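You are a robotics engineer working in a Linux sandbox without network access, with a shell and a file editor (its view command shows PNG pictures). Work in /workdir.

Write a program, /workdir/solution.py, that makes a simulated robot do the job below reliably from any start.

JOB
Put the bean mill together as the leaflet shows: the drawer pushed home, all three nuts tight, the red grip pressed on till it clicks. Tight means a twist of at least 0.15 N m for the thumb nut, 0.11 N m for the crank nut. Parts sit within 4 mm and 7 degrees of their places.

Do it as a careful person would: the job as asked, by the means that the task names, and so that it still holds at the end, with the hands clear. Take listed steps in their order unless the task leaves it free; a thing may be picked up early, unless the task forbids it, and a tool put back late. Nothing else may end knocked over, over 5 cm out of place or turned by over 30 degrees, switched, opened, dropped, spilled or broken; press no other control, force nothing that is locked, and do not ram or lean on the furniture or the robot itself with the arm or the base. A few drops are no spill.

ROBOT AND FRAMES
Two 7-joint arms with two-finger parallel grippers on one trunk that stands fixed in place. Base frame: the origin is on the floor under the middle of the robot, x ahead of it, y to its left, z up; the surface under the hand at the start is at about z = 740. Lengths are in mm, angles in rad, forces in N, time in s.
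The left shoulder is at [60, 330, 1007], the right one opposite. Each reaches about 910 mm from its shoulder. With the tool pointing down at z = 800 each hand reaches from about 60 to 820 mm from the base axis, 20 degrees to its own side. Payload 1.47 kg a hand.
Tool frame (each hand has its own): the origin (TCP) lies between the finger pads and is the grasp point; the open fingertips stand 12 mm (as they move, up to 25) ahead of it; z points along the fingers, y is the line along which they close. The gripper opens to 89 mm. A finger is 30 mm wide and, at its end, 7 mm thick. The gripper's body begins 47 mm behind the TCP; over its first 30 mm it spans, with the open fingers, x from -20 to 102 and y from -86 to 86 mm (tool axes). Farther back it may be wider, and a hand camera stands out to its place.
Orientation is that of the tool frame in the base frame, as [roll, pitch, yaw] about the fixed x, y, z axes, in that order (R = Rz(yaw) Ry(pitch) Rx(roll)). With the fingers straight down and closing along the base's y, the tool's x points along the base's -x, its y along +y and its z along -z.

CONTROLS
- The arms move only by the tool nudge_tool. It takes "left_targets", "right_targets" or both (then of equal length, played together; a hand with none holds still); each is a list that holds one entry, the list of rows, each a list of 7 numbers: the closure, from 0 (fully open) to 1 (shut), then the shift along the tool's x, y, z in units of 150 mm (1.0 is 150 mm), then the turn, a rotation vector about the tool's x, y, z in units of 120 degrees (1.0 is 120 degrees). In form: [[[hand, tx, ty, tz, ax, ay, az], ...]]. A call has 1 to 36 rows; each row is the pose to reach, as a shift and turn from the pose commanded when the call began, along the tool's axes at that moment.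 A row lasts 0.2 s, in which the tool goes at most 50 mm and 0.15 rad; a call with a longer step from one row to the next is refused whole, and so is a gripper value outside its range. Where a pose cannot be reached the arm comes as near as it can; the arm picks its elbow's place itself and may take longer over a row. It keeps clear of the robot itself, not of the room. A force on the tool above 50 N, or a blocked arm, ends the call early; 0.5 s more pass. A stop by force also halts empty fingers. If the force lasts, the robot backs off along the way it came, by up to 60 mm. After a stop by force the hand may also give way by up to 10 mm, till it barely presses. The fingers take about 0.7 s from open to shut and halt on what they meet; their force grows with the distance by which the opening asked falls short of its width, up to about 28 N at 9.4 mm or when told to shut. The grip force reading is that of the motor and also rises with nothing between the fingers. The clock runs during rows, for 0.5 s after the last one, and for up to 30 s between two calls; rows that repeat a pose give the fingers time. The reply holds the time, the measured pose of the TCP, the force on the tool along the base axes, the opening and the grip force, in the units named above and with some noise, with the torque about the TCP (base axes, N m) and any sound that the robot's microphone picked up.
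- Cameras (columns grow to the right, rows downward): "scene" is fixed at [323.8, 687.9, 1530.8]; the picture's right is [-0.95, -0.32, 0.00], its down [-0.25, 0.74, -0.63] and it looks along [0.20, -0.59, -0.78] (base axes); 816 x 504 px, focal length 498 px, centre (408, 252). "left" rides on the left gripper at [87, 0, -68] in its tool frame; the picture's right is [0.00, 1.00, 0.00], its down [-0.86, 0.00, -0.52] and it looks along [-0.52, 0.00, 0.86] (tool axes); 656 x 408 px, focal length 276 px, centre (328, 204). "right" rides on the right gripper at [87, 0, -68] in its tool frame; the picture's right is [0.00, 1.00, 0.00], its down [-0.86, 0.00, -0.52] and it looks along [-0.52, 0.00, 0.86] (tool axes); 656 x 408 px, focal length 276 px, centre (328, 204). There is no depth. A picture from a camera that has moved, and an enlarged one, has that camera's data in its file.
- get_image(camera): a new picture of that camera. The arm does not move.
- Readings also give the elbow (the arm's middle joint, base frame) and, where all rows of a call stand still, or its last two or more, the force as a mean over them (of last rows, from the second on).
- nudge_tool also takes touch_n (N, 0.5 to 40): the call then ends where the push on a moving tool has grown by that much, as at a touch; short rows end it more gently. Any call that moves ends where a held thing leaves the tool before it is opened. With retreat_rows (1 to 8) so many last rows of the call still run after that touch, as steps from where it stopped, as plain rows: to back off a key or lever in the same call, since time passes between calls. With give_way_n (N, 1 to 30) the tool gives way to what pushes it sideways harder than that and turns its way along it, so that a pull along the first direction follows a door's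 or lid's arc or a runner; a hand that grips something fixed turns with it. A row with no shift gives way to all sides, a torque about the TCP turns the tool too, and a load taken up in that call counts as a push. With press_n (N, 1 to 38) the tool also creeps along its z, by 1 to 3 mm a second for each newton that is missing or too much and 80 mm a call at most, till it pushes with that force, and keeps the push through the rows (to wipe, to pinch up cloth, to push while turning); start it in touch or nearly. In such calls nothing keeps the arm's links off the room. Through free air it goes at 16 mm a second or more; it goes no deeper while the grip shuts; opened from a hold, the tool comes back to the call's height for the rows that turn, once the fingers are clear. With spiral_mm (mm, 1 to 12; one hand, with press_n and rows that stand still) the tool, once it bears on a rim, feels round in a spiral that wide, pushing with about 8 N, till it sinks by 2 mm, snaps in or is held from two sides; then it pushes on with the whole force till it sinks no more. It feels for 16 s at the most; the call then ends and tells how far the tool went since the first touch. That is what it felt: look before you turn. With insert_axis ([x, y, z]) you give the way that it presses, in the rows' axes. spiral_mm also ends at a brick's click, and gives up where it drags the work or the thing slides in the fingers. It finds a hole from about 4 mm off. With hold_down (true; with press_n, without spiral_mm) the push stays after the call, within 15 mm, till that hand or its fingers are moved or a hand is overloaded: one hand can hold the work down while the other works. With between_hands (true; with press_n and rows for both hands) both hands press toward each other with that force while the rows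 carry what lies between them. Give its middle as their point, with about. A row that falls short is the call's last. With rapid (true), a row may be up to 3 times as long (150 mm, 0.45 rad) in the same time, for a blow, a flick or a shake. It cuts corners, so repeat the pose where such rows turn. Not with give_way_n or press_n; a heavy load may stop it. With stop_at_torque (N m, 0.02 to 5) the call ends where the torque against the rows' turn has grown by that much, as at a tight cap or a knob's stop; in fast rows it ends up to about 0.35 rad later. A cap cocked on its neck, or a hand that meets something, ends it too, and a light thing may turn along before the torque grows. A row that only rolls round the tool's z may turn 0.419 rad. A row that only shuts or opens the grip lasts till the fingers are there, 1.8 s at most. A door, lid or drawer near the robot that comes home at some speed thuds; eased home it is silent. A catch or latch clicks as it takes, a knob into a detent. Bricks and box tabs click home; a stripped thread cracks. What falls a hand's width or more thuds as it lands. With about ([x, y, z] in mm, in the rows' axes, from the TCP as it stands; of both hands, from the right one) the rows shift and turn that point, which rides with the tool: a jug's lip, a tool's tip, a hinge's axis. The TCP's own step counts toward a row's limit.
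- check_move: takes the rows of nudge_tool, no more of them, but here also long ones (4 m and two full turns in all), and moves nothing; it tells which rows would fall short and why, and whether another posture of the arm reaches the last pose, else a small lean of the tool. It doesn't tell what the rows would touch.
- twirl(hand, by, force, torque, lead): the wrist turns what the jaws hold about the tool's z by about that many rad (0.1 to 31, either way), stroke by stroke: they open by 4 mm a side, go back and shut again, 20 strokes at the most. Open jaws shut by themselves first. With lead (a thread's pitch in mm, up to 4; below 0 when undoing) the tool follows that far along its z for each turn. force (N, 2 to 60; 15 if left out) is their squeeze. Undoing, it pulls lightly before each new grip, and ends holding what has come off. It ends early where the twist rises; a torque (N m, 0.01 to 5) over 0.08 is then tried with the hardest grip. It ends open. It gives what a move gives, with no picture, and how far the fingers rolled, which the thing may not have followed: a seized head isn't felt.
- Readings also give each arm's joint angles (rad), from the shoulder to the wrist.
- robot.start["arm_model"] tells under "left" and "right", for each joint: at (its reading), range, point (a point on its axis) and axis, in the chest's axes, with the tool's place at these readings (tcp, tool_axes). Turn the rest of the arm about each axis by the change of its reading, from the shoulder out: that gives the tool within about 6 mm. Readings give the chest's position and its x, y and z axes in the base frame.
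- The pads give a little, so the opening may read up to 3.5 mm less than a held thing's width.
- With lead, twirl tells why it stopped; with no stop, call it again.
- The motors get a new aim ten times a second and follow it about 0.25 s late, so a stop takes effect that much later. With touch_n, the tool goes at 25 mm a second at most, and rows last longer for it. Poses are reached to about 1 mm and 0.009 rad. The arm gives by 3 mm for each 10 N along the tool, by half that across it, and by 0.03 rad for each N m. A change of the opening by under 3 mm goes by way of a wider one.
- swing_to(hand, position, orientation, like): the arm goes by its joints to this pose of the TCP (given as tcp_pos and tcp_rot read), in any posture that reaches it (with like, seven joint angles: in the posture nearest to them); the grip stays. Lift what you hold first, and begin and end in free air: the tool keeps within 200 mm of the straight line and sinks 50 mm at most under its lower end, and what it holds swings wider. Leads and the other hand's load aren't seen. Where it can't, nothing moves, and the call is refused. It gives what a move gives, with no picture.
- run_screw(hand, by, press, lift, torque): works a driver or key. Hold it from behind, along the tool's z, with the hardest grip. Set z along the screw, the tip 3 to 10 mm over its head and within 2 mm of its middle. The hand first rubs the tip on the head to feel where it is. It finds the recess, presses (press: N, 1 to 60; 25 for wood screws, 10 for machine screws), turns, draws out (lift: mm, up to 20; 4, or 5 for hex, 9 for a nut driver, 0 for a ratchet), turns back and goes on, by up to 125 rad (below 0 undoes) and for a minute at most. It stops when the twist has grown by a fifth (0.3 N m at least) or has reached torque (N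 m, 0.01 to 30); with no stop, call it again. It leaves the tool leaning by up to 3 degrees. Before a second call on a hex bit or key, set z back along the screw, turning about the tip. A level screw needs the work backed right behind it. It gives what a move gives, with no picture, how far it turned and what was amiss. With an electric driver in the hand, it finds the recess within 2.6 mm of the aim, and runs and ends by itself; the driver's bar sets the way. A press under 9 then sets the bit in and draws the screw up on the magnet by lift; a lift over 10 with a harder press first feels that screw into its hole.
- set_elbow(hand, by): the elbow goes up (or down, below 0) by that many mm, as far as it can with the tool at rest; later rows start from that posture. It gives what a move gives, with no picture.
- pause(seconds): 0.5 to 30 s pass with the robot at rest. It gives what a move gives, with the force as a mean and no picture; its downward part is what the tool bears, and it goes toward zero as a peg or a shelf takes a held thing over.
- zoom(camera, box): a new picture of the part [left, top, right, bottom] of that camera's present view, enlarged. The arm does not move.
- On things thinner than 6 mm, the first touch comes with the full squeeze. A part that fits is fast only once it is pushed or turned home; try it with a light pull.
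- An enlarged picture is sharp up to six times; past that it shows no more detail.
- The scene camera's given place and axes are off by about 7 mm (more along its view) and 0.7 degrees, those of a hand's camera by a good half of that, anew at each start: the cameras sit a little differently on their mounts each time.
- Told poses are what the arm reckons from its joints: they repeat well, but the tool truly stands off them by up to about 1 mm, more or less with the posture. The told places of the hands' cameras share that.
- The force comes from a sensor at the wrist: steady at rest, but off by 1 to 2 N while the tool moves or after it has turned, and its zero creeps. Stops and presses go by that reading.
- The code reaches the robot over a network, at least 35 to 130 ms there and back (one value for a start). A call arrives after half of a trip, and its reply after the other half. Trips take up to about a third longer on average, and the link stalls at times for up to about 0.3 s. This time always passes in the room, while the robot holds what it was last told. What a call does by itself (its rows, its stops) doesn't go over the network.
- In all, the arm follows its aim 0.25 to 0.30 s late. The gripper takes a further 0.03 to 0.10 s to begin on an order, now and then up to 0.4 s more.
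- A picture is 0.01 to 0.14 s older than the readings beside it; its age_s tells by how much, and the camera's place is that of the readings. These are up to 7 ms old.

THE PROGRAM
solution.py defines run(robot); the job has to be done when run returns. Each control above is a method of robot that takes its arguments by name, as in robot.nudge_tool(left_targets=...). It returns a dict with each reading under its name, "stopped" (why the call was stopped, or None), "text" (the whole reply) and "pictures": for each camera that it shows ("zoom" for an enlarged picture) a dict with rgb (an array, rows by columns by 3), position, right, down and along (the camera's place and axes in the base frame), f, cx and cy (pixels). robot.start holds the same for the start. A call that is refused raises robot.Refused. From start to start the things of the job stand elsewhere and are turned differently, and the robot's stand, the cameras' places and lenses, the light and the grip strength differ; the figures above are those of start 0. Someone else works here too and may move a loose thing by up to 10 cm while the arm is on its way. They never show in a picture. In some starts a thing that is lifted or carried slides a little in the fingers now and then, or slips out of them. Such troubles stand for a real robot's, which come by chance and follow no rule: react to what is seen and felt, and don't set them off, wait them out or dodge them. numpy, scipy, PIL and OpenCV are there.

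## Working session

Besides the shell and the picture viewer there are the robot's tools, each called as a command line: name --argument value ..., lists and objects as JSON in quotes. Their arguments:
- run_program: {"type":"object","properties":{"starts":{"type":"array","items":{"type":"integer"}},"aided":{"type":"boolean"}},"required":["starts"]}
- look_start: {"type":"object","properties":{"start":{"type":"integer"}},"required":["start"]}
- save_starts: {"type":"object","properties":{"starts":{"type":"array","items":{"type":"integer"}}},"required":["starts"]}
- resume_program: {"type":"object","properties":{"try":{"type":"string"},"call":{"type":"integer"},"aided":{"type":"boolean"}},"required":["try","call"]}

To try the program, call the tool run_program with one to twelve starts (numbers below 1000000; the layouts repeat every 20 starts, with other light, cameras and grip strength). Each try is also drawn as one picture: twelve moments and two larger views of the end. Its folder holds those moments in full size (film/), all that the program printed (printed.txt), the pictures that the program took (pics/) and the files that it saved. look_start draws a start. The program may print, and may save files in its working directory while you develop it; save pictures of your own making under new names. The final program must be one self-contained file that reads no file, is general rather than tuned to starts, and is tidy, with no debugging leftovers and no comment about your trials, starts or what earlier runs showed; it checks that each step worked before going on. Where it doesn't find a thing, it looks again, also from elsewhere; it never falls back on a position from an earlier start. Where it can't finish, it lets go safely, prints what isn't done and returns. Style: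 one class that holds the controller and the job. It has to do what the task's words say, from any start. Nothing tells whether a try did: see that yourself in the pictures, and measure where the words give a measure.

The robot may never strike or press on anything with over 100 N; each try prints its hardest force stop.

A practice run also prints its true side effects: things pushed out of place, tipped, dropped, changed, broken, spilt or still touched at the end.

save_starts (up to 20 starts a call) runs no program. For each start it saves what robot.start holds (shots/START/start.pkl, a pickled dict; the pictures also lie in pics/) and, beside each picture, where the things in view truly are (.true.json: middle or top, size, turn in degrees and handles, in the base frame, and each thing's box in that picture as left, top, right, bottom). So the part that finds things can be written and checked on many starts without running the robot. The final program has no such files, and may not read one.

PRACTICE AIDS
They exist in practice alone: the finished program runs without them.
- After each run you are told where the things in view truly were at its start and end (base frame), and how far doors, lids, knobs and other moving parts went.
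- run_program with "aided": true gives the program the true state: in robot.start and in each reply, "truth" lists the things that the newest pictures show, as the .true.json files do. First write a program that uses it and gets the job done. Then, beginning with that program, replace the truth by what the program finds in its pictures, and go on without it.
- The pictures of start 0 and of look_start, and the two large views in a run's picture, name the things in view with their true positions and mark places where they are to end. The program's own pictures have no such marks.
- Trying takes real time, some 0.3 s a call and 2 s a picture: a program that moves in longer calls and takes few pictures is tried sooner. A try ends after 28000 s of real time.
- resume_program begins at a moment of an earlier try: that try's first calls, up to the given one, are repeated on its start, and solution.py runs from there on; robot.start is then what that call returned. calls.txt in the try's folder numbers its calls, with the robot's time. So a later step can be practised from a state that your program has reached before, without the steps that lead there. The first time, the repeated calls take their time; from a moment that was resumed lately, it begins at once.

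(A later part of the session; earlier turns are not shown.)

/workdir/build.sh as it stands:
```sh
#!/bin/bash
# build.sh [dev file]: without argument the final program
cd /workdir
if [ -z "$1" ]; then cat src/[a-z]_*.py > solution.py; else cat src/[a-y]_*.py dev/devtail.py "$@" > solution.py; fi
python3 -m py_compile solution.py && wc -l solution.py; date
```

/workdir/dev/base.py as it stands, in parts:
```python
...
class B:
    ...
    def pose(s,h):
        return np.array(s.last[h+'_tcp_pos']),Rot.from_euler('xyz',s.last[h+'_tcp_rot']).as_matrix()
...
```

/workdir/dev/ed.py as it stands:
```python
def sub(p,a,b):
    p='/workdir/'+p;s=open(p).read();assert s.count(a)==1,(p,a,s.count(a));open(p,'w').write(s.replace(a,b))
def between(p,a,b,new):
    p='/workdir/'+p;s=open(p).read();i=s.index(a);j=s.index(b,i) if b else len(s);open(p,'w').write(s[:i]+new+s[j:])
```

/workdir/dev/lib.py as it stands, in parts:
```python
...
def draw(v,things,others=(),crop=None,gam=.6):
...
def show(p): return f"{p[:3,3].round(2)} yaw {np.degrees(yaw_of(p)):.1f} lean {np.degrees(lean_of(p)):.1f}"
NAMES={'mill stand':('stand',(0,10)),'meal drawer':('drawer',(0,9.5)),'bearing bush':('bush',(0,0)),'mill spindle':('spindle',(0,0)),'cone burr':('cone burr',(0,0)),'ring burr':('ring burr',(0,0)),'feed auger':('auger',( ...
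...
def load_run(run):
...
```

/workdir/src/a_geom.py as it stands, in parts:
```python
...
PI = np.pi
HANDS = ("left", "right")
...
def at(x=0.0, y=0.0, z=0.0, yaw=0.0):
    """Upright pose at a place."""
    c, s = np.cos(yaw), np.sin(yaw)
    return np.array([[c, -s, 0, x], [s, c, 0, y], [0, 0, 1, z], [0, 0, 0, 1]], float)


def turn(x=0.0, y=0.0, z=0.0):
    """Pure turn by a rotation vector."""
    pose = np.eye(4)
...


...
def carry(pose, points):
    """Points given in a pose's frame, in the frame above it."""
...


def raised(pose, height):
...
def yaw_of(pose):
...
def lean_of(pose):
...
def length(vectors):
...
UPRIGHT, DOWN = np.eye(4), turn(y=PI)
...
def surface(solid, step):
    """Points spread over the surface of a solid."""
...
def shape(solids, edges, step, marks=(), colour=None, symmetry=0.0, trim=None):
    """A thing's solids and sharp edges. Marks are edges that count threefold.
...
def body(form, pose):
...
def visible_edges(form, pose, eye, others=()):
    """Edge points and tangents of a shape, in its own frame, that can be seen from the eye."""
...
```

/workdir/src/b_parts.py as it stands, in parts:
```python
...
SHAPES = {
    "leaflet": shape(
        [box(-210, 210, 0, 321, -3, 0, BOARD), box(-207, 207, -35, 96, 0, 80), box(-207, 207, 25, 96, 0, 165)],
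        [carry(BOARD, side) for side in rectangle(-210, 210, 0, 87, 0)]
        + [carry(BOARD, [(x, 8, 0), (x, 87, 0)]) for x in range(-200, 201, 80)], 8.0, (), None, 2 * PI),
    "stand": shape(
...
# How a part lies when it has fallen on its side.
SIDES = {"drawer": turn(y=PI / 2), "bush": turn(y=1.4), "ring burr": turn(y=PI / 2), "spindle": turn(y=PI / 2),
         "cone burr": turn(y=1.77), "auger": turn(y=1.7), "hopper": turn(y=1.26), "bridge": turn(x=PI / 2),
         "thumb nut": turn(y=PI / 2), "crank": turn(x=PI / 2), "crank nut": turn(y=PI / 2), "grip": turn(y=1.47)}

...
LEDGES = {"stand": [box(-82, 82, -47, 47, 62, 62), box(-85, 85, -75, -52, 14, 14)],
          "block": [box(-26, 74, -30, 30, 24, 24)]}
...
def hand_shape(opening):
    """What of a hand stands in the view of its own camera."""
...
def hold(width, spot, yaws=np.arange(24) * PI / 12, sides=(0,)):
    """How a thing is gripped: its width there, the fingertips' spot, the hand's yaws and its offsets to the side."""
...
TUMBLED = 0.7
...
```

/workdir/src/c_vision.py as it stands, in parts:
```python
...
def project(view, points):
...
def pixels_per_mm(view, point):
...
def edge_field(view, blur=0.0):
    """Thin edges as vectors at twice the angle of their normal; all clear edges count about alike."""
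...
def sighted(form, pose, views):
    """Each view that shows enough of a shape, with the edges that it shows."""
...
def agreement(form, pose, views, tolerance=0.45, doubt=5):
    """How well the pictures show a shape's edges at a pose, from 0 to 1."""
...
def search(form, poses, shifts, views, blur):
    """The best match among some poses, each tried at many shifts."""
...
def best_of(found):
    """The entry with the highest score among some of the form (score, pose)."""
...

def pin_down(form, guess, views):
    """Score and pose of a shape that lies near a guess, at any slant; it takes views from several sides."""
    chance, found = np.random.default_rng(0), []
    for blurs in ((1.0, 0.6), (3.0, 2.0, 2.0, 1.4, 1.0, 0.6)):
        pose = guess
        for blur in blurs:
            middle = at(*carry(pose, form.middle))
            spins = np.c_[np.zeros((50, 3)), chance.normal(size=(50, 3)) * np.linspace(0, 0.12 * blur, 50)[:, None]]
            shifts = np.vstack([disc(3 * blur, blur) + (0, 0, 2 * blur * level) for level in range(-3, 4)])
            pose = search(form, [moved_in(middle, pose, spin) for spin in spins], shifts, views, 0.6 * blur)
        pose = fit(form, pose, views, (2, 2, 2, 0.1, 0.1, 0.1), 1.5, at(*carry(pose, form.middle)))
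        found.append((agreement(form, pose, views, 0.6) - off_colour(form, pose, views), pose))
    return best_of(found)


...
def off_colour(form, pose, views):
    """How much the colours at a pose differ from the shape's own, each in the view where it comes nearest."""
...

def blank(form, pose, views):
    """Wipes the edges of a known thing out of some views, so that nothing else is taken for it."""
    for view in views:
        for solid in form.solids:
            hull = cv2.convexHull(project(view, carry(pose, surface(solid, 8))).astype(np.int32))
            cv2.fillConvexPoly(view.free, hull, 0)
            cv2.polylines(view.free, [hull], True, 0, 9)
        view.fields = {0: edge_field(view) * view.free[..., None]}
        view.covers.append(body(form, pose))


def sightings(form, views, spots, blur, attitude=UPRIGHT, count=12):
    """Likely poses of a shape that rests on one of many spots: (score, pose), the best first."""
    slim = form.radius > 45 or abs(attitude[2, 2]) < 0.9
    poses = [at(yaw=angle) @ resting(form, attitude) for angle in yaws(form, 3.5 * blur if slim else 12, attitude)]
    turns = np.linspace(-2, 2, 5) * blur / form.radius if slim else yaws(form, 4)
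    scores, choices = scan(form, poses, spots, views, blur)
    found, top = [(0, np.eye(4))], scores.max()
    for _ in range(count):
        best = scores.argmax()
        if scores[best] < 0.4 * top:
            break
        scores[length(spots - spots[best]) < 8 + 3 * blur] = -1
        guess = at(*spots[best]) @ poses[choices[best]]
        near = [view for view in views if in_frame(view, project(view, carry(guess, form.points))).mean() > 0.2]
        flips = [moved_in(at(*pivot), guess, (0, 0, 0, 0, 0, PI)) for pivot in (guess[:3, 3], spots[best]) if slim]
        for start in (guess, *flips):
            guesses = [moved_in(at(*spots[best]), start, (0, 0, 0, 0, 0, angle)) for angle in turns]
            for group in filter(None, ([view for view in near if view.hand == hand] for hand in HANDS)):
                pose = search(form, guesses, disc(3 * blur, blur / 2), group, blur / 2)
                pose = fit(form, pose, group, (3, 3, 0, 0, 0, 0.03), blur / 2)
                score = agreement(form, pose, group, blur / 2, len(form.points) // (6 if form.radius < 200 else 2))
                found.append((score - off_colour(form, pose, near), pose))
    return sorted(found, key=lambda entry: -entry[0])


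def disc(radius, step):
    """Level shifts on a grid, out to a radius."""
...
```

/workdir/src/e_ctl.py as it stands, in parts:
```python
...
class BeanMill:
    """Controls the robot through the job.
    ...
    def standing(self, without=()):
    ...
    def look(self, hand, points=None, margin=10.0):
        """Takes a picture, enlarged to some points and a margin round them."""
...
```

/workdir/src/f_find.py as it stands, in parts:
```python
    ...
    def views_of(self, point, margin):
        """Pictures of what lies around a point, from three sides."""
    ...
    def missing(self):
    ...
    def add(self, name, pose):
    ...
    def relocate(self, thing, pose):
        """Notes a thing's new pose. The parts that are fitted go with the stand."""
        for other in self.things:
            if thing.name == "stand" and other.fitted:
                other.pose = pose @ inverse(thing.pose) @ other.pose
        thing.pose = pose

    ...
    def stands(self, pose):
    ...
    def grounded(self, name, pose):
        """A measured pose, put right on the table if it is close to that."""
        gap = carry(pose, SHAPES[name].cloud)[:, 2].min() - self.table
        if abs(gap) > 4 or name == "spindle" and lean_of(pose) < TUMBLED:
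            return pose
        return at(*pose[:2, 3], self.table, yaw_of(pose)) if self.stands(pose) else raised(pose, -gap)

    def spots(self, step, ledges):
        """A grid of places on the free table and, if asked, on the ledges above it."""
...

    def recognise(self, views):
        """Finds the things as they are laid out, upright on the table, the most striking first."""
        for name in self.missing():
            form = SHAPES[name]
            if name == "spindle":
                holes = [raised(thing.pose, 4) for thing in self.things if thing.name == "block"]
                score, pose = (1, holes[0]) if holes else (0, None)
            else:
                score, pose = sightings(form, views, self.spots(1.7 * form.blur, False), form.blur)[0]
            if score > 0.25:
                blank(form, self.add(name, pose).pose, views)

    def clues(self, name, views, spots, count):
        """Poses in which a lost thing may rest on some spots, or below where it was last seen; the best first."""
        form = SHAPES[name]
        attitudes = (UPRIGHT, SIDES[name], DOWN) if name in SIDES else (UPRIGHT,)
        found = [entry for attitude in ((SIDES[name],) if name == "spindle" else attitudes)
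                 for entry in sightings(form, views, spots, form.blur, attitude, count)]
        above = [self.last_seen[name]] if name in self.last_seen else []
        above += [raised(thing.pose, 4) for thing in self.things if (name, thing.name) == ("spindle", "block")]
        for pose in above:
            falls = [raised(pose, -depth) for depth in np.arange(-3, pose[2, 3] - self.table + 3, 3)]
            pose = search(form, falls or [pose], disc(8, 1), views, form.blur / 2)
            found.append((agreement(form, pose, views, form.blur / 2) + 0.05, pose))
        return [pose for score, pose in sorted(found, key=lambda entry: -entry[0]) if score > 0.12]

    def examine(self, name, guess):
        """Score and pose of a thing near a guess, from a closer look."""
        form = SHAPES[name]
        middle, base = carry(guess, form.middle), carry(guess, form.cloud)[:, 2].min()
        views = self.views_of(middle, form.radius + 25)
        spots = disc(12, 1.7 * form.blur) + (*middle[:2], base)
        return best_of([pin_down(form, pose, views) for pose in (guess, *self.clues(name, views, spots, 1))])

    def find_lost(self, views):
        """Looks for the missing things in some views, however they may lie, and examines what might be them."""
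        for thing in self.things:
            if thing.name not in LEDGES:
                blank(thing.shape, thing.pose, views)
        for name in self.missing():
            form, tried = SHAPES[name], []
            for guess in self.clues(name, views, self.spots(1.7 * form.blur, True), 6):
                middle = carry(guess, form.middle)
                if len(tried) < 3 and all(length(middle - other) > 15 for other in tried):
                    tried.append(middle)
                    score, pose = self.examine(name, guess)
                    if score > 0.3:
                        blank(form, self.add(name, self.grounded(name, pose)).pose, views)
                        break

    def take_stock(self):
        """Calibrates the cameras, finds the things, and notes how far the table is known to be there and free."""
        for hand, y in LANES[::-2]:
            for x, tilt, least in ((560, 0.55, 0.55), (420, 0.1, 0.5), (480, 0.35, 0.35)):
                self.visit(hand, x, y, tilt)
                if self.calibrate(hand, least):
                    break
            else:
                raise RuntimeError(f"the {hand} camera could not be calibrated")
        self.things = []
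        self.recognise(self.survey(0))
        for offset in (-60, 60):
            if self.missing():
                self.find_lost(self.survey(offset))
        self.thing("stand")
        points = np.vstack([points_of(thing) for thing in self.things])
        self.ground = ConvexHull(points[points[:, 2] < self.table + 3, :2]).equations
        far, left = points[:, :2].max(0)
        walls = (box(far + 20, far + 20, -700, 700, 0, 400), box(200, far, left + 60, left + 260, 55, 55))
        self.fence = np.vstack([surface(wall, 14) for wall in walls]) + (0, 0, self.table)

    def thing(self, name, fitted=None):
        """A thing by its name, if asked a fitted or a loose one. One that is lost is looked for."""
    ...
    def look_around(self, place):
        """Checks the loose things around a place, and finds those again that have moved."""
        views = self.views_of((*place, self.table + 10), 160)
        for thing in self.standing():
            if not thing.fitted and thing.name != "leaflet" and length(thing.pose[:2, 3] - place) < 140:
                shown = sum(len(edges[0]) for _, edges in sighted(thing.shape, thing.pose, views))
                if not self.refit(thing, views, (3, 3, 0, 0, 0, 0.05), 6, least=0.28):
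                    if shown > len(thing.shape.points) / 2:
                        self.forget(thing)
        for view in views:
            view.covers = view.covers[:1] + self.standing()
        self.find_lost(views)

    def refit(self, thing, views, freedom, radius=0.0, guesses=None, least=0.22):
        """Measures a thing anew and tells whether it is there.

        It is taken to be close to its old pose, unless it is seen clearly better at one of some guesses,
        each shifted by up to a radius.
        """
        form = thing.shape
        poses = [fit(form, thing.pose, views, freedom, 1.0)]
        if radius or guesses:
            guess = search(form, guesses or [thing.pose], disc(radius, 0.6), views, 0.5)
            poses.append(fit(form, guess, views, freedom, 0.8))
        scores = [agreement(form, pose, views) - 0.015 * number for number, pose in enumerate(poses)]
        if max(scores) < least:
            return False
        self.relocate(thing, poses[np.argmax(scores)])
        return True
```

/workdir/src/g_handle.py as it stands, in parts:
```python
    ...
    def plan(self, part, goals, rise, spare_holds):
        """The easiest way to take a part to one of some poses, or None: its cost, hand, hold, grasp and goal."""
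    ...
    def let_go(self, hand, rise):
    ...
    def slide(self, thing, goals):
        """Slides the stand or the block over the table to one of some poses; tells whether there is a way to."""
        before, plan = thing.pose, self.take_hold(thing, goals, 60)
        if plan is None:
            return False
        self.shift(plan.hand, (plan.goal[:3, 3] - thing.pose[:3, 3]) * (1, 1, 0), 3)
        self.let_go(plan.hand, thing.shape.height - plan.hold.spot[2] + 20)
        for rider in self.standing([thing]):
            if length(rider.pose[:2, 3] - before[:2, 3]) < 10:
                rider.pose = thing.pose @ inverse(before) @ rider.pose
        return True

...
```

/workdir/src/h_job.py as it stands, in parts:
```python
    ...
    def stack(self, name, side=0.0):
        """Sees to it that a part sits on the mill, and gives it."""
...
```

View /tmp/a.png

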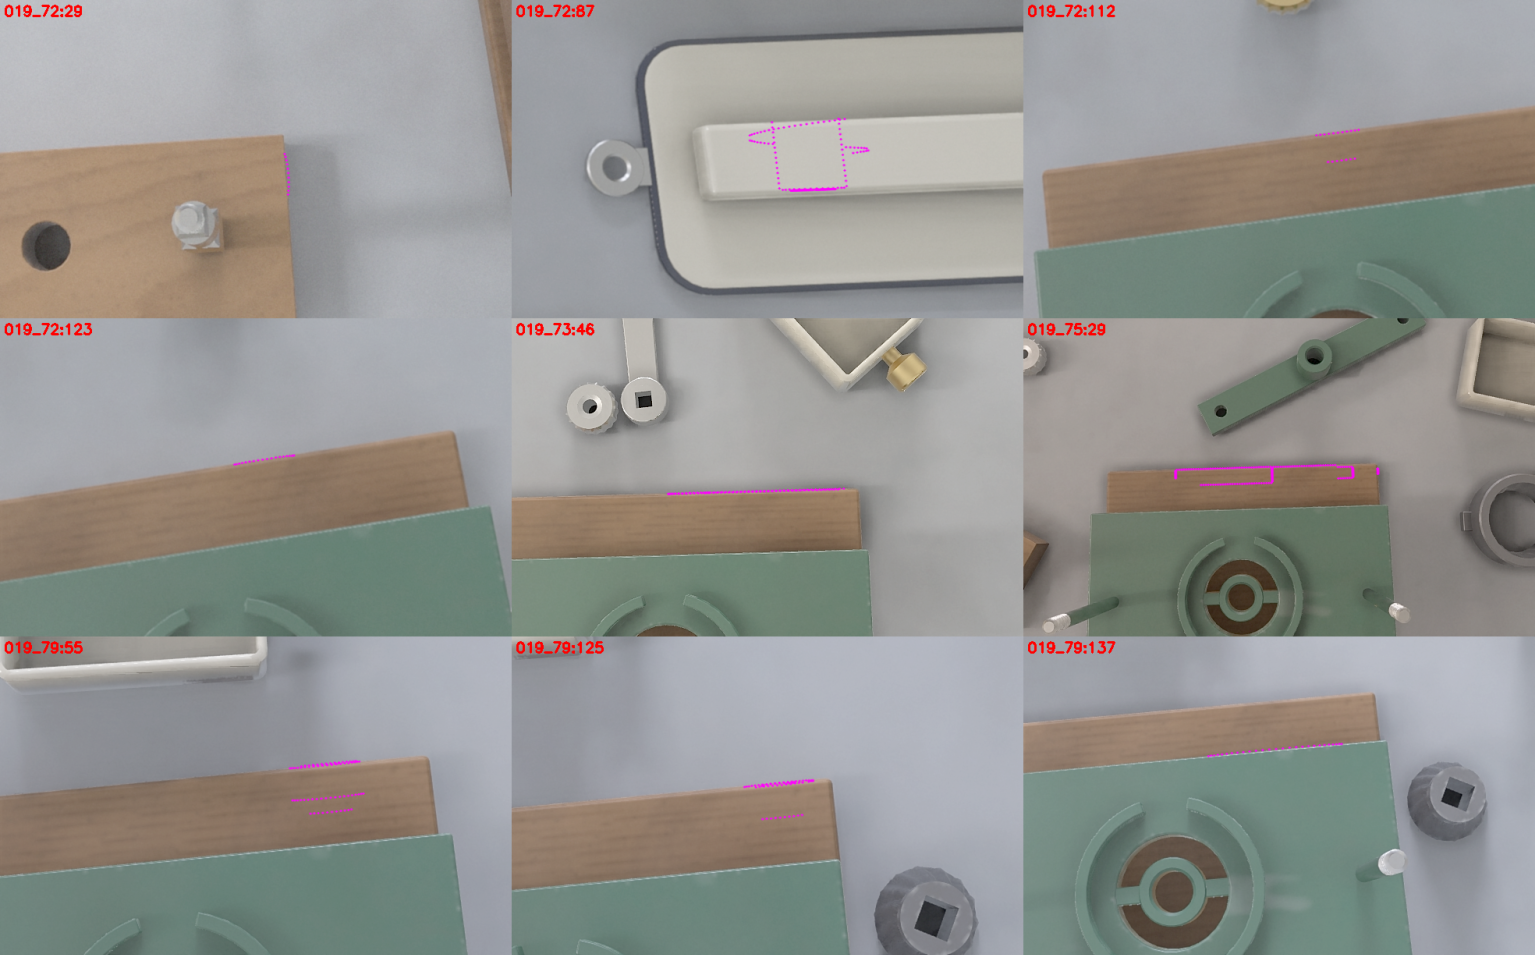

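```bash
cd /workdir; cat > /tmp/e.py <<'E'
exec(open('/workdir/dev/ed.py').read())
sub('src/c_vision.py','''def pin_down(form, guess, views):
    """Score and pose of a shape that lies near a guess, at any slant; it takes views from several sides."""
''','''def merit(form, pose, views, tolerance):
    """How likely it is that a shape is at a pose: enough of its edges must show, and its colours."""
    doubt = len(form.points) * (len(views) + 1) // (12 if form.radius < 200 else 5)
    return agreement(form, pose, views, tolerance, doubt) - off_colour(form, pose, views)


def pin_down(form, guess, views, floor):
    """Score and pose of a shape that lies near a guess and above a floor, at any slant, from several sides."""
''')
sub('src/c_vision.py','''        found.append((agreement(form, pose, views, 0.6) - off_colour(form, pose, views), pose))
''','''        sunk = max(floor - 3 - carry(pose, form.cloud)[:, 2].min(), 0)
        found.append((merit(form, pose, views, 0.6) - 0.03 * sunk, pose))
''')
sub('src/c_vision.py','''def blank(form, pose, views):
    """Wipes the edges of a known thing out of some views, so that nothing else is taken for it."""
    for view in views:
        for solid in form.solids:
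            hull = cv2.convexHull(project(view, carry(pose, surface(solid, 8))).astype(np.int32))
            cv2.fillConvexPoly(view.free, hull, 0)
            cv2.polylines(view.free, [hull], True, 0, 9)
''','''def blank(form, pose, views, wholly=True):
    """Wipes a known thing, or just its edges, out of some views, so that nothing else is taken for it."""
    for view in views:
        for solid in form.solids if wholly else ():
            hull = cv2.convexHull(project(view, carry(pose, surface(solid, 8))).astype(np.int32))
            cv2.fillConvexPoly(view.free, hull, 0)
            cv2.polylines(view.free, [hull], True, 0, 9)
        points, tangents = visible_edges(form, pose, view.camera[:3, 3])
        strokes = np.stack([project(view, carry(pose, points + k * form.step * tangents)) for k in (-0.5, 0.5)], 1)
        thickness = int(3 + 2.5 * min(pixels_per_mm(view, pose[:3, 3]), 5))
        cv2.polylines(view.free, list(strokes.astype(np.int32)), False, 0, thickness)
''')
sub('src/f_find.py','''pin_down(form, pose, views) for''','''pin_down(form, pose, views, self.table) for''')
sub('src/f_find.py','''            if thing.name not in LEDGES:
                blank(thing.shape, thing.pose, views)
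''','''            blank(thing.shape, thing.pose, views, thing.name not in LEDGES)
''')
sub('src/b_parts.py','"bush": turn(y=1.4)','"bush": turn(y=1.3)')
sub('src/b_parts.py','"grip": turn(y=1.47)','"grip": turn(y=PI / 2)')
E
python3 /tmp/e.py
cat > dev/t30.py <<'E'
# replay find_lost's clues and examine offline
exec(open('/workdir/dev/lib.py').read())
def mk(e):
    m=BeanMill.__new__(BeanMill);m.table=740.;m.fence=np.zeros((1,3));m.held={h:None for h in HANDS};m.last_seen={}
    m.things=[SimpleNamespace(name=n,shape=SHAPES[n],pose=p,fitted=False) for n,p in e['things']];return m
def err(name,pose,truth):
    T=[t for t in truth or [] if t['name'] in NAMES and NAMES[t['name']][0]==name]
    if not T: return 999,-1
    return min((length(carry(pose,(*-np.array(NAMES[t['name']][1]),SHAPES[name].height/2))-t['centre']),t['tilt']) for t in T)
mode=sys.argv[1]
for a in sys.argv[2:]:
    run=f'/workdir/runs/{a.split("_")[0]}_start{a.split("_")[1]}';V,view,fits,_=load_run(run)
    EX=[f for f in fits if f['where']=='examine'];ex={n for f in EX for n in f['pics']}
    for f in EX:
        name=f['name'];n=f['pics'][0];m=mk(V[n]);truth=V[n]['truth'];t=time.time()
        if mode=='clues':
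            k=n-1
            while k in ex: k-=1
            if any(g['name']==name and k<g['pics'][0]<n for g in EX): continue
            vs=[view(V[i]) for i in (k-2,k-1,k)]
            for v in vs: v.covers=[body(hand_shape(88.9),v.tool)]
            for th in m.things: blank(th.shape,th.pose,vs,th.name not in LEDGES)
            truth=V[k]['truth']
            C=m.clues(name,vs,m.spots(1.7*SHAPES[name].blur,True),6);tried=[];out=[]
            for g in C:
                mid=carry(g,SHAPES[name].middle)
                if all(length(mid-o)>15 for o in tried) and len(tried)<4: tried.append(mid);out.append(f'{err(name,g,truth)[0]:.0f}/{np.degrees(lean_of(g)):.0f}/{merit(SHAPES[name],g,vs,.6):.2f}')
            print(a,name,k,'tt',err(name,np.eye(4),truth)[1],out,f'{time.time()-t:.0f}s',flush=True)
        else:
            vs=[view(V[i]) for i in f['pics']];m.views_of=lambda *a:vs
            s,p=m.examine(name,f['before'])
            print(a,name,n,f"old {f['ok']:.2f} e{err(name,f['pose'],truth)[0]:.0f} new {s:.2f} e{err(name,p,truth)[0]:.0f} lean {np.degrees(lean_of(p)):.0f} tt {err(name,p,truth)[1]} {time.time()-t:.0f}s",flush=True)
E
cd dev; export OMP_NUM_THREADS=1; (python3 t30.py clues 019_72 019_73 019_75 > /tmp/o1 2>&1 & python3 t30.py clues 019_77 019_79 019_84 > /tmp/o2 2>&1; wait); cat /tmp/o1 /tmp/o2
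```

```text
019_72 thumb nut 27 tt 180 ['2/180/0.35'] 5s
019_72 thumb nut 35 tt 180 ['1/180/0.39', '385/90/0.16', '327/90/0.14', '290/90/0.15'] 5s
019_72 thumb nut 44 tt 90 ['1/90/0.27'] 5s
019_72 thumb nut 53 tt 0 ['1/0/0.42'] 4s
019_72 thumb nut 62 tt 0 ['2/0/0.42'] 5s
019_72 thumb nut 71 tt 0 ['1/0/0.41'] 5s
019_72 auger 79 tt 55 ['146/97/0.38', '192/97/0.38', '172/97/0.31', '4/0/0.18'] 8s
019_72 grip 93 tt 90 ['2/90/0.52'] 5s
019_72 grip 102 tt 0 ['3/0/0.33'] 3s
019_72 bush 110 tt 70 ['7/74/0.18'] 5s
019_72 stand 118 tt 0 ['1/0/0.54', '21/0/0.47'] 4s
019_72 bush 118 tt 70 ['4/0/0.15'] 5s
019_73 thumb nut 27 tt 0 ['1/0/0.42'] 4s
019_73 crank 35 tt 0 ['0/0/0.44', '168/90/0.23', '196/90/0.19', '214/90/0.16'] 12s
019_73 crank 44 tt 0 ['0/0/0.43', '20/90/0.25', '94/90/0.23', '19/90/0.22'] 12s
019_73 auger 58 tt 0 ['3/0/0.45', '267/97/0.32'] 7s
019_73 spindle 66 tt 0 ['1/0/0.21', '277/90/0.26', '133/90/0.18', '161/90/0.18'] 4s
019_73 bush 66 tt 90 ['7/0/0.18'] 5s
019_73 bush 79 tt 70 ['131/74/0.16', '1/180/0.16'] 5s
019_73 crank 79 tt 0 ['1/0/0.40', '205/180/0.34', '17/0/0.28', '19/90/0.25'] 10s
019_73 bush 91 tt 0 ['1/0/0.51', '98/74/0.11'] 4s
019_75 spindle 27 tt 0 ['161/90/0.28', '198/90/0.24', '1/0/0.17', '82/90/0.21'] 4s
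019_75 thumb nut 27 tt 180 ['1/180/0.36', '213/90/0.13'] 3s
019_75 thumb nut 39 tt 90 ['5/90/0.25'] 5s
019_75 auger 51 tt 0 ['2/0/0.48', '27/97/0.13', '37/97/0.12'] 6s
019_75 ring burr 60 tt 90 ['15/0/0.13'] 7s
019_75 ring burr 69 tt 0 ['3/0/0.42', '123/90/0.12', '125/90/0.11', '15/180/0.13'] 6s
019_75 crank nut 77 tt 180 ['1/180/0.32', '178/90/0.16'] 4s
019_75 crank nut 86 tt 0 ['1/0/0.31', '116/90/0.17', '158/180/0.13', '131/90/0.13'] 4s
019_77 thumb nut 27 tt 0 ['5/90/0.21'] 3s
019_77 thumb nut 36 tt 0 ['1/0/0.39'] 4s
019_77 auger 44 tt 0 ['1/0/0.50', '249/97/0.26', '235/97/0.23', '170/97/0.21'] 7s
019_77 spindle 52 tt 0 ['1/0/0.20', '247/90/0.18', '179/90/0.19', '117/90/0.19'] 3s
019_77 bush 52 tt 180 ['1/180/0.42'] 4s
019_77 bush 64 tt 71 ['1/74/0.29'] 5s
019_77 bush 73 tt 0 ['1/0/0.50'] 5s
019_79 thumb nut 27 tt 0 ['2/180/0.38'] 4s
019_79 thumb nut 36 tt 0 ['2/0/0.40'] 5s
019_79 crank 44 tt 0 ['2/0/0.43', '24/0/0.28', '18/90/0.21', '20/90/0.20'] 10s
019_79 thumb nut 53 tt 0 ['15/90/0.09'] 4s
019_79 crank 53 tt 171 ['5/180/0.52', '19/180/0.40', '18/180/0.37', '20/90/0.28'] 11s
019_79 bridge 63 tt 0 ['2/0/0.44', '19/180/0.32', '19/180/0.30', '43/180/0.28'] 7s
019_79 crank 72 tt 0 ['3/0/0.44', '21/0/0.27', '149/180/0.20', '136/180/0.18'] 12s
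019_79 crank 81 tt 0 ['751/180/0.31', '723/90/0.20', '742/90/0.19', '736/90/0.19'] 11s
019_79 crank nut 94 tt 180 ['2/180/0.36', '241/90/0.16', '229/90/0.16', '211/90/0.15'] 4s
019_79 crank nut 103 tt 94 ['22/180/0.20', '18/180/0.12'] 5s
019_79 crank 113 tt 0 ['758/90/0.23', '737/90/0.07', '762/90/0.04', '768/90/0.02'] 10s
019_79 crank nut 113 tt 94 ['23/180/0.15'] 3s
019_79 thumb nut 123 tt 0 [] 4s
019_79 crank nut 123 tt 94 ['23/180/0.20', '204/90/0.11', '18/180/0.11'] 4s
019_79 ring burr 135 tt 90 ['266/0/0.12'] 7s
019_84 thumb nut 27 tt 180 ['1/180/0.33'] 3s
019_84 thumb nut 36 tt 180 ['1/180/0.31'] 4s
019_84 thumb nut 45 tt 90 ['1/90/0.27'] 4s
019_84 thumb nut 54 tt 0 ['1/0/0.39'] 2s
019_84 crank nut 62 tt 180 ['2/180/0.31', '221/90/0.18', '242/90/0.13'] 4s
019_84 crank nut 71 tt 0 ['1/0/0.30', '252/90/0.13'] 3s
019_84 cone burr 79 tt 0 ['0/0/0.48', '309/180/0.10', '138/101/0.12'] 5s
019_84 auger 87 tt 0 ['1/180/0.41', '65/97/0.18'] 7s
```

```bash
cd /workdir/dev; export OMP_NUM_THREADS=1; (python3 t30.py ex 019_72 019_73 019_75 > /tmp/o1 2>&1 & python3 t30.py ex 019_77 019_79 019_84 > /tmp/o2 2>&1; wait); cat /tmp/o1 /tmp/o2
```

```text
Still running in the background as job /tmp/bash_jobs.1000/c09dab605ce9 (pid 6538).
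```

```bash
cat /tmp/o1 /tmp/o2 | sed 's/019_//' | awk '{print}' | paste - - | column -t -s$'\t' | cut -c1-170
```

```text
bash: column: command not found
```

```bash
cat /tmp/o1 /tmp/o2 | sed 's/019_//' | paste - - | cut -c1-170
```

```text
72 thumb nut 28 old 0.65 e154 new 0.25 e155 lean 88 tt 0 12s	72 thumb nut 36 old 0.40 e2 new 0.34 e2 lean 179 tt 180 11s
72 thumb nut 45 old 0.49 e1 new 0.40 e1 lean 90 tt 90 22s	72 thumb nut 54 old 0.48 e2 new 0.41 e2 lean 10 tt 0 23s
72 thumb nut 63 old 0.48 e2 new 0.42 e2 lean 5 tt 0 24s	72 thumb nut 72 old 0.47 e1 new 0.41 e1 lean 4 tt 0 23s
72 auger 80 old 0.28 e190 new 0.24 e190 lean 95 tt 55 6s	72 auger 83 old 0.19 e156 new 0.18 e156 lean 87 tt 55 7s
72 auger 86 old 0.42 e183 new 0.28 e166 lean 96 tt 55 6s	72 grip 94 old 0.61 e2 new 0.56 e2 lean 90 tt 90 17s
72 grip 103 old 0.47 e4 new 0.38 e5 lean 4 tt 0 12s	72 bush 111 old 0.39 e136 new 0.16 e121 lean 76 tt 70 9s
72 stand 119 old 0.67 e1 new 0.58 e1 lean 0 tt 0 31s	72 bush 122 old 0.71 e143 new 0.31 e138 lean 82 tt 70 9s
73 thumb nut 28 old 0.52 e1 new 0.45 e1 lean 2 tt 0 19s	73 crank 36 old 0.60 e16 new 0.50 e1 lean 1 tt 0 40s
73 crank 45 old 0.51 e110 new 0.12 e85 lean 176 tt 0 49s	73 auger 59 old 0.62 e3 new 0.56 e3 lean 0 tt 0 14s
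73 spindle 67 old 0.50 e22 new 0.36 e22 lean 26 tt 0 30s	73 bush 70 old 0.36 e7 new 0.31 e9 lean 77 tt 90 15s
73 bush 80 old 0.58 e1 new 0.50 e1 lean 70 tt 70 16s	73 crank 83 old 0.30 e135 new 0.20 e135 lean 88 tt 0 29s
73 bush 92 old 0.62 e3 new 0.54 e3 lean 2 tt 0 23s	75 spindle 28 old 0.48 e193 new 0.39 e193 lean 88 tt 0 21s
75 thumb nut 31 old 0.49 e1 new 0.41 e1 lean 180 tt 180 17s	75 thumb nut 40 old 0.55 e1 new 0.46 e1 lean 93 tt 90 13s
75 auger 52 old 0.66 e2 new 0.60 e2 lean 1 tt 0 14s	75 ring burr 61 old 0.54 e2 new 0.45 e2 lean 90 tt 90 11s
75 ring burr 70 old 0.55 e3 new 0.47 e3 lean 1 tt 0 15s	75 crank nut 78 old 0.46 e1 new 0.39 e1 lean 180 tt 180 10s
75 crank nut 87 old 0.48 e1 new 0.42 e1 lean 3 tt 0 10s	77 thumb nut 28 old 0.50 e1 new 0.42 e1 lean 89 tt 90 10s
77 thumb nut 37 old 0.49 e2 new 0.42 e2 lean 3 tt 0 19s	77 auger 45 old 0.67 e1 new 0.61 e1 lean 0 tt 0 13s
77 spindle 53 old 0.36 e2 new 0.25 e174 lean 95 tt 0 31s	77 bush 56 old 0.70 e1 new 0.61 e1 lean 180 tt 180 18s
77 bush 65 old 0.61 e1 new 0.53 e1 lean 71 tt 71 20s	77 bush 74 old 0.67 e2 new 0.58 e2 lean 1 tt 0 20s
79 thumb nut 28 old 0.50 e2 new 0.43 e2 lean 179 tt 180 18s	79 thumb nut 37 old 0.47 e2 new 0.41 e2 lean 3 tt 0 21s
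79 crank 45 old 0.60 e15 new 0.49 e2 lean 2 tt 0 43s	79 thumb nut 54 old 0.44 e204 new 0.26 e204 lean 82 tt 0 6s
79 crank 57 old 0.69 e3 new 0.60 e3 lean 170 tt 171 42s	79 bridge 64 old 0.58 e21 new 0.48 e2 lean 0 tt 0 35s
79 crank 73 old 0.63 e15 new 0.53 e3 lean 4 tt 0 41s	79 crank 82 old 0.36 e801 new 0.20 e804 lean 89 tt 0 14s
79 crank nut 95 old 0.47 e2 new 0.39 e2 lean 179 tt 180 21s	79 crank nut 104 old 0.38 e152 new 0.24 e143 lean 89 tt 94 12s
79 crank 114 old 0.36 e762 new 0.30 e762 lean 85 tt 0 36s	79 crank nut 117 old 0.36 e226 new 0.30 e226 lean 154 tt 94 17s
79 thumb nut 124 old 0.61 e249 new 0.23 e249 lean 82 tt 0 13s	79 crank nut 127 old 0.36 e227 new 0.30 e227 lean 178 tt 94 8s
79 ring burr 136 old 0.56 e153 new 0.32 e152 lean 103 tt 90 7s	84 thumb nut 28 old 0.48 e1 new 0.40 e1 lean 179 tt 180 16s
84 thumb nut 37 old 0.43 e0 new 0.36 e0 lean 178 tt 180 19s	84 thumb nut 46 old 0.52 e1 new 0.43 e1 lean 88 tt 90 16s
84 thumb nut 55 old 0.48 e2 new 0.41 e2 lean 4 tt 0 21s	84 crank nut 63 old 0.46 e2 new 0.39 e2 lean 179 tt 180 16s
84 crank nut 72 old 0.46 e1 new 0.40 e1 lean 2 tt 0 9s	84 cone burr 80 old 0.61 e1 new 0.55 e1 lean 0 tt 0 14s
84 auger 88 old 0.65 e1 new 0.59 e1 lean 0 tt 0 23s	
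```

```bash
cd /workdir; cat > /tmp/e.py <<'E'
exec(open('/workdir/dev/ed.py').read())
between('src/c_vision.py','def blank(','def sightings(','''def blank(thing, view, wholly):
    """Wipes a known thing, or just its edges, out of a view, so that nothing else is taken for it."""
    form, pose = thing.shape, thing.pose
    for solid in form.solids if wholly else ():
        hull = cv2.convexHull(project(view, carry(pose, surface(solid, 8))).astype(np.int32))
        cv2.fillConvexPoly(view.free, hull, 0)
        cv2.polylines(view.free, [hull], True, 0, 9)
    for _, (points, tangents) in sighted(form, pose, [view]):
        strokes = np.stack([project(view, carry(pose, points + k * form.step * tangents)) for k in (-0.5, 0.5)], 1)
        thickness = int(3 + 2.5 * min(pixels_per_mm(view, pose[:3, 3]), 5))
        cv2.polylines(view.free, list(strokes.astype(np.int32)), False, 0, thickness)
    view.fields = {0: edge_field(view) * view.free[..., None]}
    view.covers = [cover for cover in view.covers if cover is not thing] + [thing]


''')
sub('src/f_find.py','''                blank(form, self.add(name, pose).pose, views)
''','''                self.mask([self.add(name, pose)], views)
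''')
sub('src/f_find.py','''    def recognise(self, views):''','''    def mask(self, things, views):
        """Wipes known things out of some views. Of those on which a part may lie, only the edges go."""
        for thing in things:
            for view in views:
                blank(thing, view, not (thing.fitted or thing.name in LEDGES or thing.name == "spindle"))

    def recognise(self, views):''')
sub('src/f_find.py','''        """Notes a thing's new pose. The parts that are fitted go with the stand."""
        for other in self.things:
            if thing.name == "stand" and other.fitted:
''','''        """Notes a thing's new pose. The fitted parts go with the stand, and the spindle goes with its block."""
        for other in self.standing():
            stuck_in = other.name == "spindle" and length((other.pose - thing.pose)[:3, 3]) < 15
            if thing.name == "stand" and other.fitted or thing.name == "block" and stuck_in:
''')
between('src/g_handle.py','''        for rider in self.standing([thing]):''','''        return True

    def thin_out''','')
sub('src/g_handle.py','''        self.let_go(plan.hand, thing.shape.height - plan.hold.spot[2] + 20)
''','''        self.let_go(plan.hand, thing.shape.height - plan.hold.spot[2] + 20)
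        thing.pose, after = before, thing.pose
        self.relocate(thing, after)
''')
between('src/f_find.py','    def clues(','    def take_stock(','''    def clues(self, name, views, spots, count):
        """Poses in which a lost thing may rest on some spots, or below where it was last seen; the best first."""
        form, last = SHAPES[name], self.last_seen.get(name)
        attitudes = (UPRIGHT, SIDES[name], DOWN) if name in SIDES else (UPRIGHT,)
        found = [entry for attitude in ((SIDES[name],) if name == "spindle" else attitudes)
                 for entry in sightings(form, views, spots, form.blur, attitude, count)]
        above = [raised(thing.pose, 4) for thing in self.things if (name, thing.name) == ("spindle", "block")]
        for pose in above + [last] * (last is not None):
            falls = [raised(pose, -depth) for depth in np.arange(-3, pose[2, 3] - self.table + 3, 3)]
            pose = search(form, falls or [pose], disc(8, 1), views, form.blur / 2)
            found.append((merit(form, pose, views, form.blur / 2) + 0.08, pose))
        found = [(score - (last is not None and length((pose - last)[:2, 3]) / 1200), pose)
                 for score, pose in found if score > 0.1]
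        return [pose for _, pose in sorted(found, key=lambda entry: -entry[0])]

    def examine(self, name, guess):
        """Score and pose of a thing near a guess, from a closer look."""
        form = SHAPES[name]
        middle, base = carry(guess, form.middle), carry(guess, form.cloud)[:, 2].min()
        views = self.views_of(middle, form.radius + 25)
        self.mask(self.standing(), views)
        guesses = self.clues(name, views, disc(16, 1.7 * form.blur) + (*middle[:2], base), 1)
        guesses = [pose for pose in guesses if length(carry(pose, form.middle) - middle) < 50][:7]
        return best_of([pin_down(form, pose, views, self.table) for pose in (guess, *guesses)])

    def find_lost(self, views):
        """Looks for the missing things in some views, however they may lie, and examines what might be them."""
        self.mask(self.standing(), views)
        for name in self.missing():
            form, tried, found = SHAPES[name], [], [(0, None)]
            for guess in self.clues(name, views, self.spots(1.7 * form.blur, True), 6):
                middle = carry(guess, form.middle)
                if len(tried) < 3 and best_of(found)[0] < 0.35 and all(length(middle - other) > 15 for other in tried):
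                    tried.append(middle)
                    found.append(self.examine(name, guess))
            score, pose = best_of(found)
            if score > 0.27:
                self.mask([self.add(name, self.grounded(name, pose))], views)

''')
sub('src/f_find.py','''            if not thing.fitted and thing.name != "leaflet" and length(thing.pose[:2, 3] - place) < 140:
''','''            held_fast = thing.fitted or thing.name in ("leaflet", "spindle") and lean_of(thing.pose) < TUMBLED
            if not held_fast and length(thing.pose[:2, 3] - place) < 140:
''')
sub('src/f_find.py','''        for view in views:
            view.covers = view.covers[:1] + self.standing()
''','''        for view in views:
            del view.covers[1:]
''')
sub('src/f_find.py','''        return at(*pose[:2, 3], self.table, yaw_of(pose)) if self.stands(pose) else raised(pose, -gap)
''','''        if lean_of(pose) < 0.04 + 3 / SHAPES[name].radius:
            return at(*carry(pose, (0, 0, SHAPES[name].height / 2))[:2], self.table, yaw_of(pose))
        return raised(pose, -gap)
''')
E
python3 /tmp/e.py; sed -i 's/            for th in m.things: blank(th.shape,th.pose,vs,th.name not in LEDGES)/            m.mask(m.things,vs)/' dev/t30.py
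cat >> dev/t30.py <<'E'
E
sed -i "s/^for a in sys.argv\[2:\]:/for a in sys.argv[2:]:\n    a,*only=a.split(':')/; s/        name=f\['name'\];n=f\['pics'\]\[0\];m=mk/        if only and str(f['pics'][0]) not in only: continue\n        name=f['name'];n=f['pics'][0];m=mk/" dev/t30.py
cd dev; export OMP_NUM_THREADS=1; (python3 t30.py ex 019_72:28:36:80:86:103:122 019_73:36:67:70:83 019_75:28:61  > /tmp/o1 2>&1 & python3 t30.py ex 019_77:53 019_79:37:54:104:114:117:127:136 019_84:37 > /tmp/o2 2>&1; wait); cat /tmp/o1 /tmp/o2 | sed 's/019_//' | paste - - | cut -c1-170
```

```text
72 thumb nut 28 old 0.65 e154 new 0.01 e156 lean 42 tt 0 6s	72 thumb nut 36 old 0.40 e2 new 0.34 e2 lean 179 tt 180 17s
72 auger 80 old 0.28 e190 new 0.24 e190 lean 95 tt 55 9s	72 auger 86 old 0.42 e183 new 0.19 e149 lean 87 tt 55 13s
72 grip 103 old 0.47 e4 new 0.38 e5 lean 4 tt 0 14s	72 bush 122 old 0.71 e143 new -0.22 e141 lean 81 tt 70 5s
73 crank 36 old 0.60 e16 new 0.50 e1 lean 1 tt 0 31s	73 spindle 67 old 0.50 e22 new 0.21 e175 lean 101 tt 0 29s
73 bush 70 old 0.36 e7 new 0.31 e9 lean 77 tt 90 19s	73 crank 83 old 0.30 e135 new 0.18 e123 lean 82 tt 0 19s
75 spindle 28 old 0.48 e193 new 0.25 e187 lean 77 tt 0 26s	75 ring burr 61 old 0.54 e2 new 0.45 e2 lean 90 tt 90 20s
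77 spindle 53 old 0.36 e2 new 0.21 e187 lean 89 tt 0 25s	79 thumb nut 37 old 0.47 e2 new 0.41 e2 lean 3 tt 0 21s
79 thumb nut 54 old 0.44 e204 new 0.06 e178 lean 88 tt 0 6s	79 crank nut 104 old 0.38 e152 new 0.12 e129 lean 93 tt 94 10s
79 crank 114 old 0.36 e762 new 0.20 e769 lean 84 tt 0 21s	79 crank nut 117 old 0.36 e226 new -0.19 e225 lean 173 tt 94 6s
79 crank nut 127 old 0.36 e227 new 0.00 e210 lean 151 tt 94 5s	79 ring burr 136 old 0.56 e153 new -0.04 e161 lean 101 tt 90 8s
84 thumb nut 37 old 0.43 e0 new 0.36 e0 lean 178 tt 180 24s	
```

```bash
cd /workdir; cat > /tmp/e.py <<'E'
exec(open('/workdir/dev/ed.py').read())
sub('src/c_vision.py','''    doubt = len(form.points) * (len(views) + 1) // (12 if form.radius < 200 else 5)
''','''    doubt = sum(len(visible_edges(form, pose, view.camera[:3, 3])[0]) for view in views) // 5 + 1
''')
E
python3 /tmp/e.py
cd dev; export OMP_NUM_THREADS=1; (python3 t30.py ex 019_72:36:80 019_73:67:70 019_75:28  > /tmp/o1 2>&1 & python3 t30.py ex 019_77:53 019_79:37:114 019_84:37 > /tmp/o2 2>&1; wait); cat /tmp/o1 /tmp/o2 | sed 's/019_//' | paste - - | cut -c1-170; cd ..; grep -n -B12 -m1 'did not get' runs/019_start75/log.txt | cut -c1-330
```

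```text
72 thumb nut 36 old 0.40 e2 new 0.34 e2 lean 179 tt 180 19s	72 auger 80 old 0.28 e190 new 0.24 e190 lean 101 tt 55 10s
73 spindle 67 old 0.50 e22 new 0.20 e175 lean 101 tt 0 29s	73 bush 70 old 0.36 e7 new 0.31 e9 lean 77 tt 90 20s
75 spindle 28 old 0.48 e193 new 0.23 e187 lean 77 tt 0 27s	77 spindle 53 old 0.36 e2 new 0.20 e189 lean 87 tt 0 26s
79 thumb nut 37 old 0.47 e2 new 0.40 e2 lean 3 tt 0 22s	79 crank 114 old 0.36 e762 new 0.19 e769 lean 84 tt 0 21s
84 thumb nut 37 old 0.43 e0 new 0.36 e0 lean 178 tt 180 25s	
102-  #102 t272 travel r [ 403.1  109.8 1084.7] w88.4 F[-0.5 -2.7  2.2] J[ 0.5  0.1  0.6  1.6 -0.4  1.3  1.1] e1291   
103- fit spindle in look_around pics [37, 38, 39] ok 0.28 moved [ 0.7 -0.6  0. ] [ 0. -0.  0.] -> [460.3  86.2 744.9] yaw 165.7 lean 88.3 ERR [-58.9 169.7 -69.9] yaw 13 truetilt 0
104- fit crank nut in look_around pics [37, 38, 39] ok 0.32 moved [ 0.5 -0.1  0. ] [ 0.  0. -0.] -> [382.5   5.5 740. ] yaw 0.0 lean 0.0 ERR [-0.5 -0.5  0.5] yaw 0 truetilt 0
105- fit block in look_around pics [37, 38, 39] ok 0.67 moved [ 0.  -0.3  0. ] [0.  0.  0.1] -> [517.2 -10.9 740. ] yaw -117.1 lean 0.0 ERR [ 0.2 -1.3 -0.1] yaw -0 truetilt 0
106-  #104 t280 travel r [ 409.1  108.5 1086.1] w88.4 F[-0.2 -2.3  2.2] J[ 0.5  0.2  0.6  1.6 -0.4  1.3  1.1] e1290   
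107-  #106 t283 travel r [ 408.4   -1.6 1085. ] w88.4 F[-0.2 -2.5  2.3] J[ 0.4 -0.2  0.4  2.  -0.2  1.1  0.9] e1304   
108-  #108 t285 travel r [ 409.5 -111.6 1084.5] w88.4 F[ 0.1 -2.5  2.1] J[ 0.3 -0.4  0.3  2.2 -0.1  1.1  0.6] e1293   
109- examine thumb nut pics..42 guess [421.6  -1.6 754.2] yaw 86.7 lean 93.7 -> 0.55 [421.5  -1.6 754.8] yaw 89.6 lean 92.9 ERR [ 0.  -0.5  1.4] yaw 0 truetilt 90
110- found thumb nut [421.5  -1.6 753.4] yaw 89.6 lean 92.9
111- plan thumb nut 1.8s right cost 4.9 tilt 0.86 goal [389.1 -60.1 752.1] yaw 117.8 lean 6.9
112-  #110 t311 travel r [432.6 -32.2 906.4] w39.2 F[1.6 0.7 1.9] J[ 0.4  0.4  0.2  1.7  0.2  1.4 -1.7] e1258   
113-  #111 t314 travel r [447.2   3.3 841.6] w39.2 F[ 2.9  2.3 31.8] J[ 0.3  0.8  0.3  1.3  0.1  1.6 -2.6] e1177   
114:!! the right hand did not get where it was sent 
```

```bash
cd /workdir/dev; cat > t31.py <<'E'
sys_argv=__import__('sys').argv;sys_argv[1:]=['x']
exec(open('t30.py').read())
for a,n in (('73',67),('77',53)):
    V,view,fits,_=load_run(f'/workdir/runs/019_start{a}');m=mk(V[n]);vs=[view(V[i]) for i in (n,n+1,n+2)];m.views_of=lambda *a:vs
    g=raised([t for t in m.things if t.name=='block'][0].pose,4)
    print(merit(SHAPES['spindle'],g,vs,.6))
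    s,p=m.examine('spindle',g);print(s,show(p),err('spindle',p,V[n]['truth']),merit(SHAPES['spindle'],g,vs,.6))
E
OMP_NUM_THREADS=1 python3 t31.py
```

```text
0.09960412488892681
0.17295500270907435 [ 571.5 -161.   745.7] yaw -87.3 lean 1.9 (np.float64(4.763648447291413), 0) 0.09933571863605459
0.17269772855350665
0.19104065401768244 [ 641.  -205.5  745.2] yaw -79.0 lean 3.2 (np.float64(2.2398380135826224), 0) 0.17269772855350665
```

```bash
cd /workdir/dev; cat >> t31.py <<'E'
    ims=globals().setdefault('IMS',[]);ims.append(np.hstack([(draw(v,[(SHAPES['spindle'],p)])*(.6+.4*v.free[::-1,::-1,None])).astype(np.uint8) for v in vs]))
    print([(len(visible_edges(SHAPES['spindle'],p,v.camera[:3,3])[0]),sum(len(e[0]) for _,e in sighted(SHAPES['spindle'],p,[v]))) for v in vs],agreement(SHAPES['spindle'],p,vs,.6))
cv2.imwrite('/tmp/a.png',cv2.resize(np.vstack(IMS),None,fx=.75,fy=.75,interpolation=cv2.INTER_AREA))
E
rm /tmp/a.png; OMP_NUM_THREADS=1 python3 t31.py
```

```text
0.09960412488892681
0.17295500270907435 [ 571.5 -161.   745.7] yaw -87.3 lean 1.9 (np.float64(4.763648447291413), 0) 0.09933571863605459
[(382, 80), (372, 66), (142, 20)] 0.3499557364756709
0.17269772855350665
0.19104065401768244 [ 641.  -205.5  745.2] yaw -79.0 lean 3.2 (np.float64(2.2398380135826224), 0) 0.17269772855350665
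[(143, 73), (375, 78), (379, 42)] 0.35988971691209876
```

View /tmp/a.png

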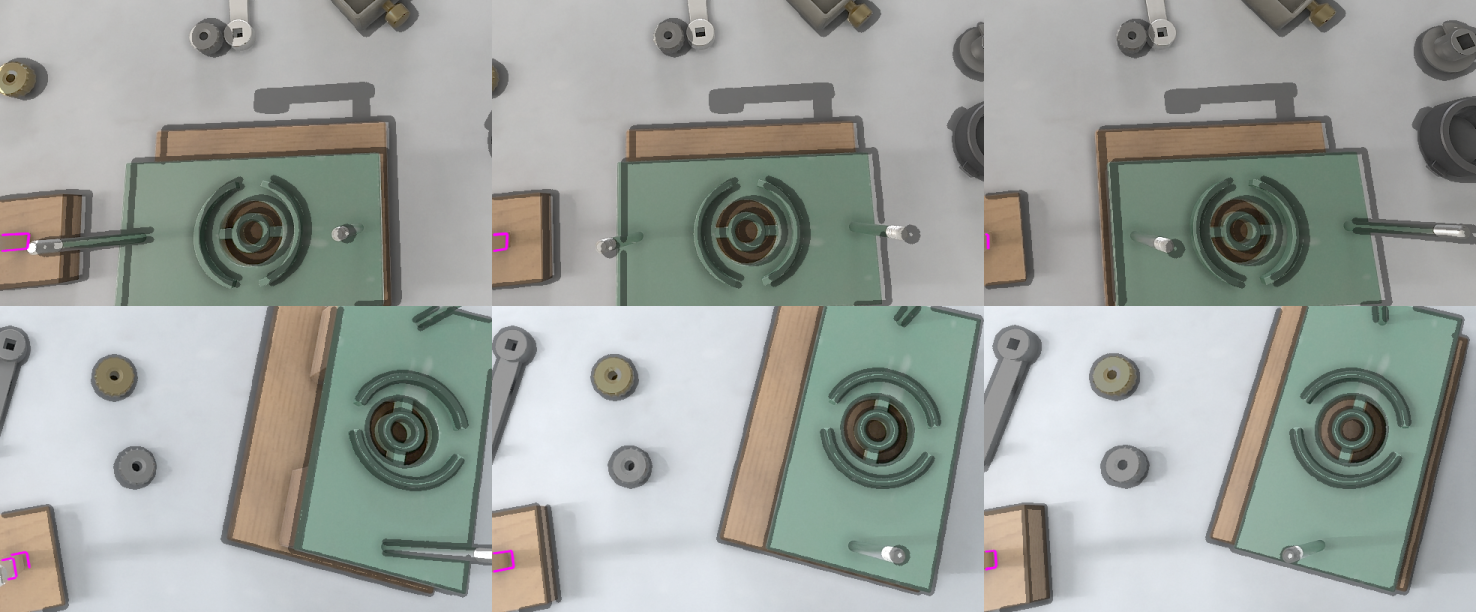

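```bash
cd /workdir/dev; OMP_NUM_THREADS=1 timeout 500 python3 dry.py '[6,8,16]' 2>&1 | tail -8 | cut -c1-250; cd ..; ./build.sh dev/none.py; cp -r src src_020
```

```text
6 565s cpu26 rir:l ASIDE45 buh:l ASIDE28 std:l drr:l buh:l rir:l spe:r cor:l aur:l hor:l0.55 bre:r tht:r crk:r crt:r grp:r
8 600s cpu27 grp:l ASIDE80 std:r drr:l ASIDE49 drr:l buh:r rir:l spe:r cor:l aur:l hor:l0.55 bre:r tht:r crk:r0.25 ASIDE278 crk:l crt:l grp:l
16 511s cpu21 rir:l ASIDE63 drr:l buh:r ASIDE187 buh:l rir:l spe:l cor:l aur:l hor:l0.55 bre:l tht:l0.25 tht:l crk:l crt:l grp:l0.25
2052 solution.py
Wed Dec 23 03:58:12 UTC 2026
```

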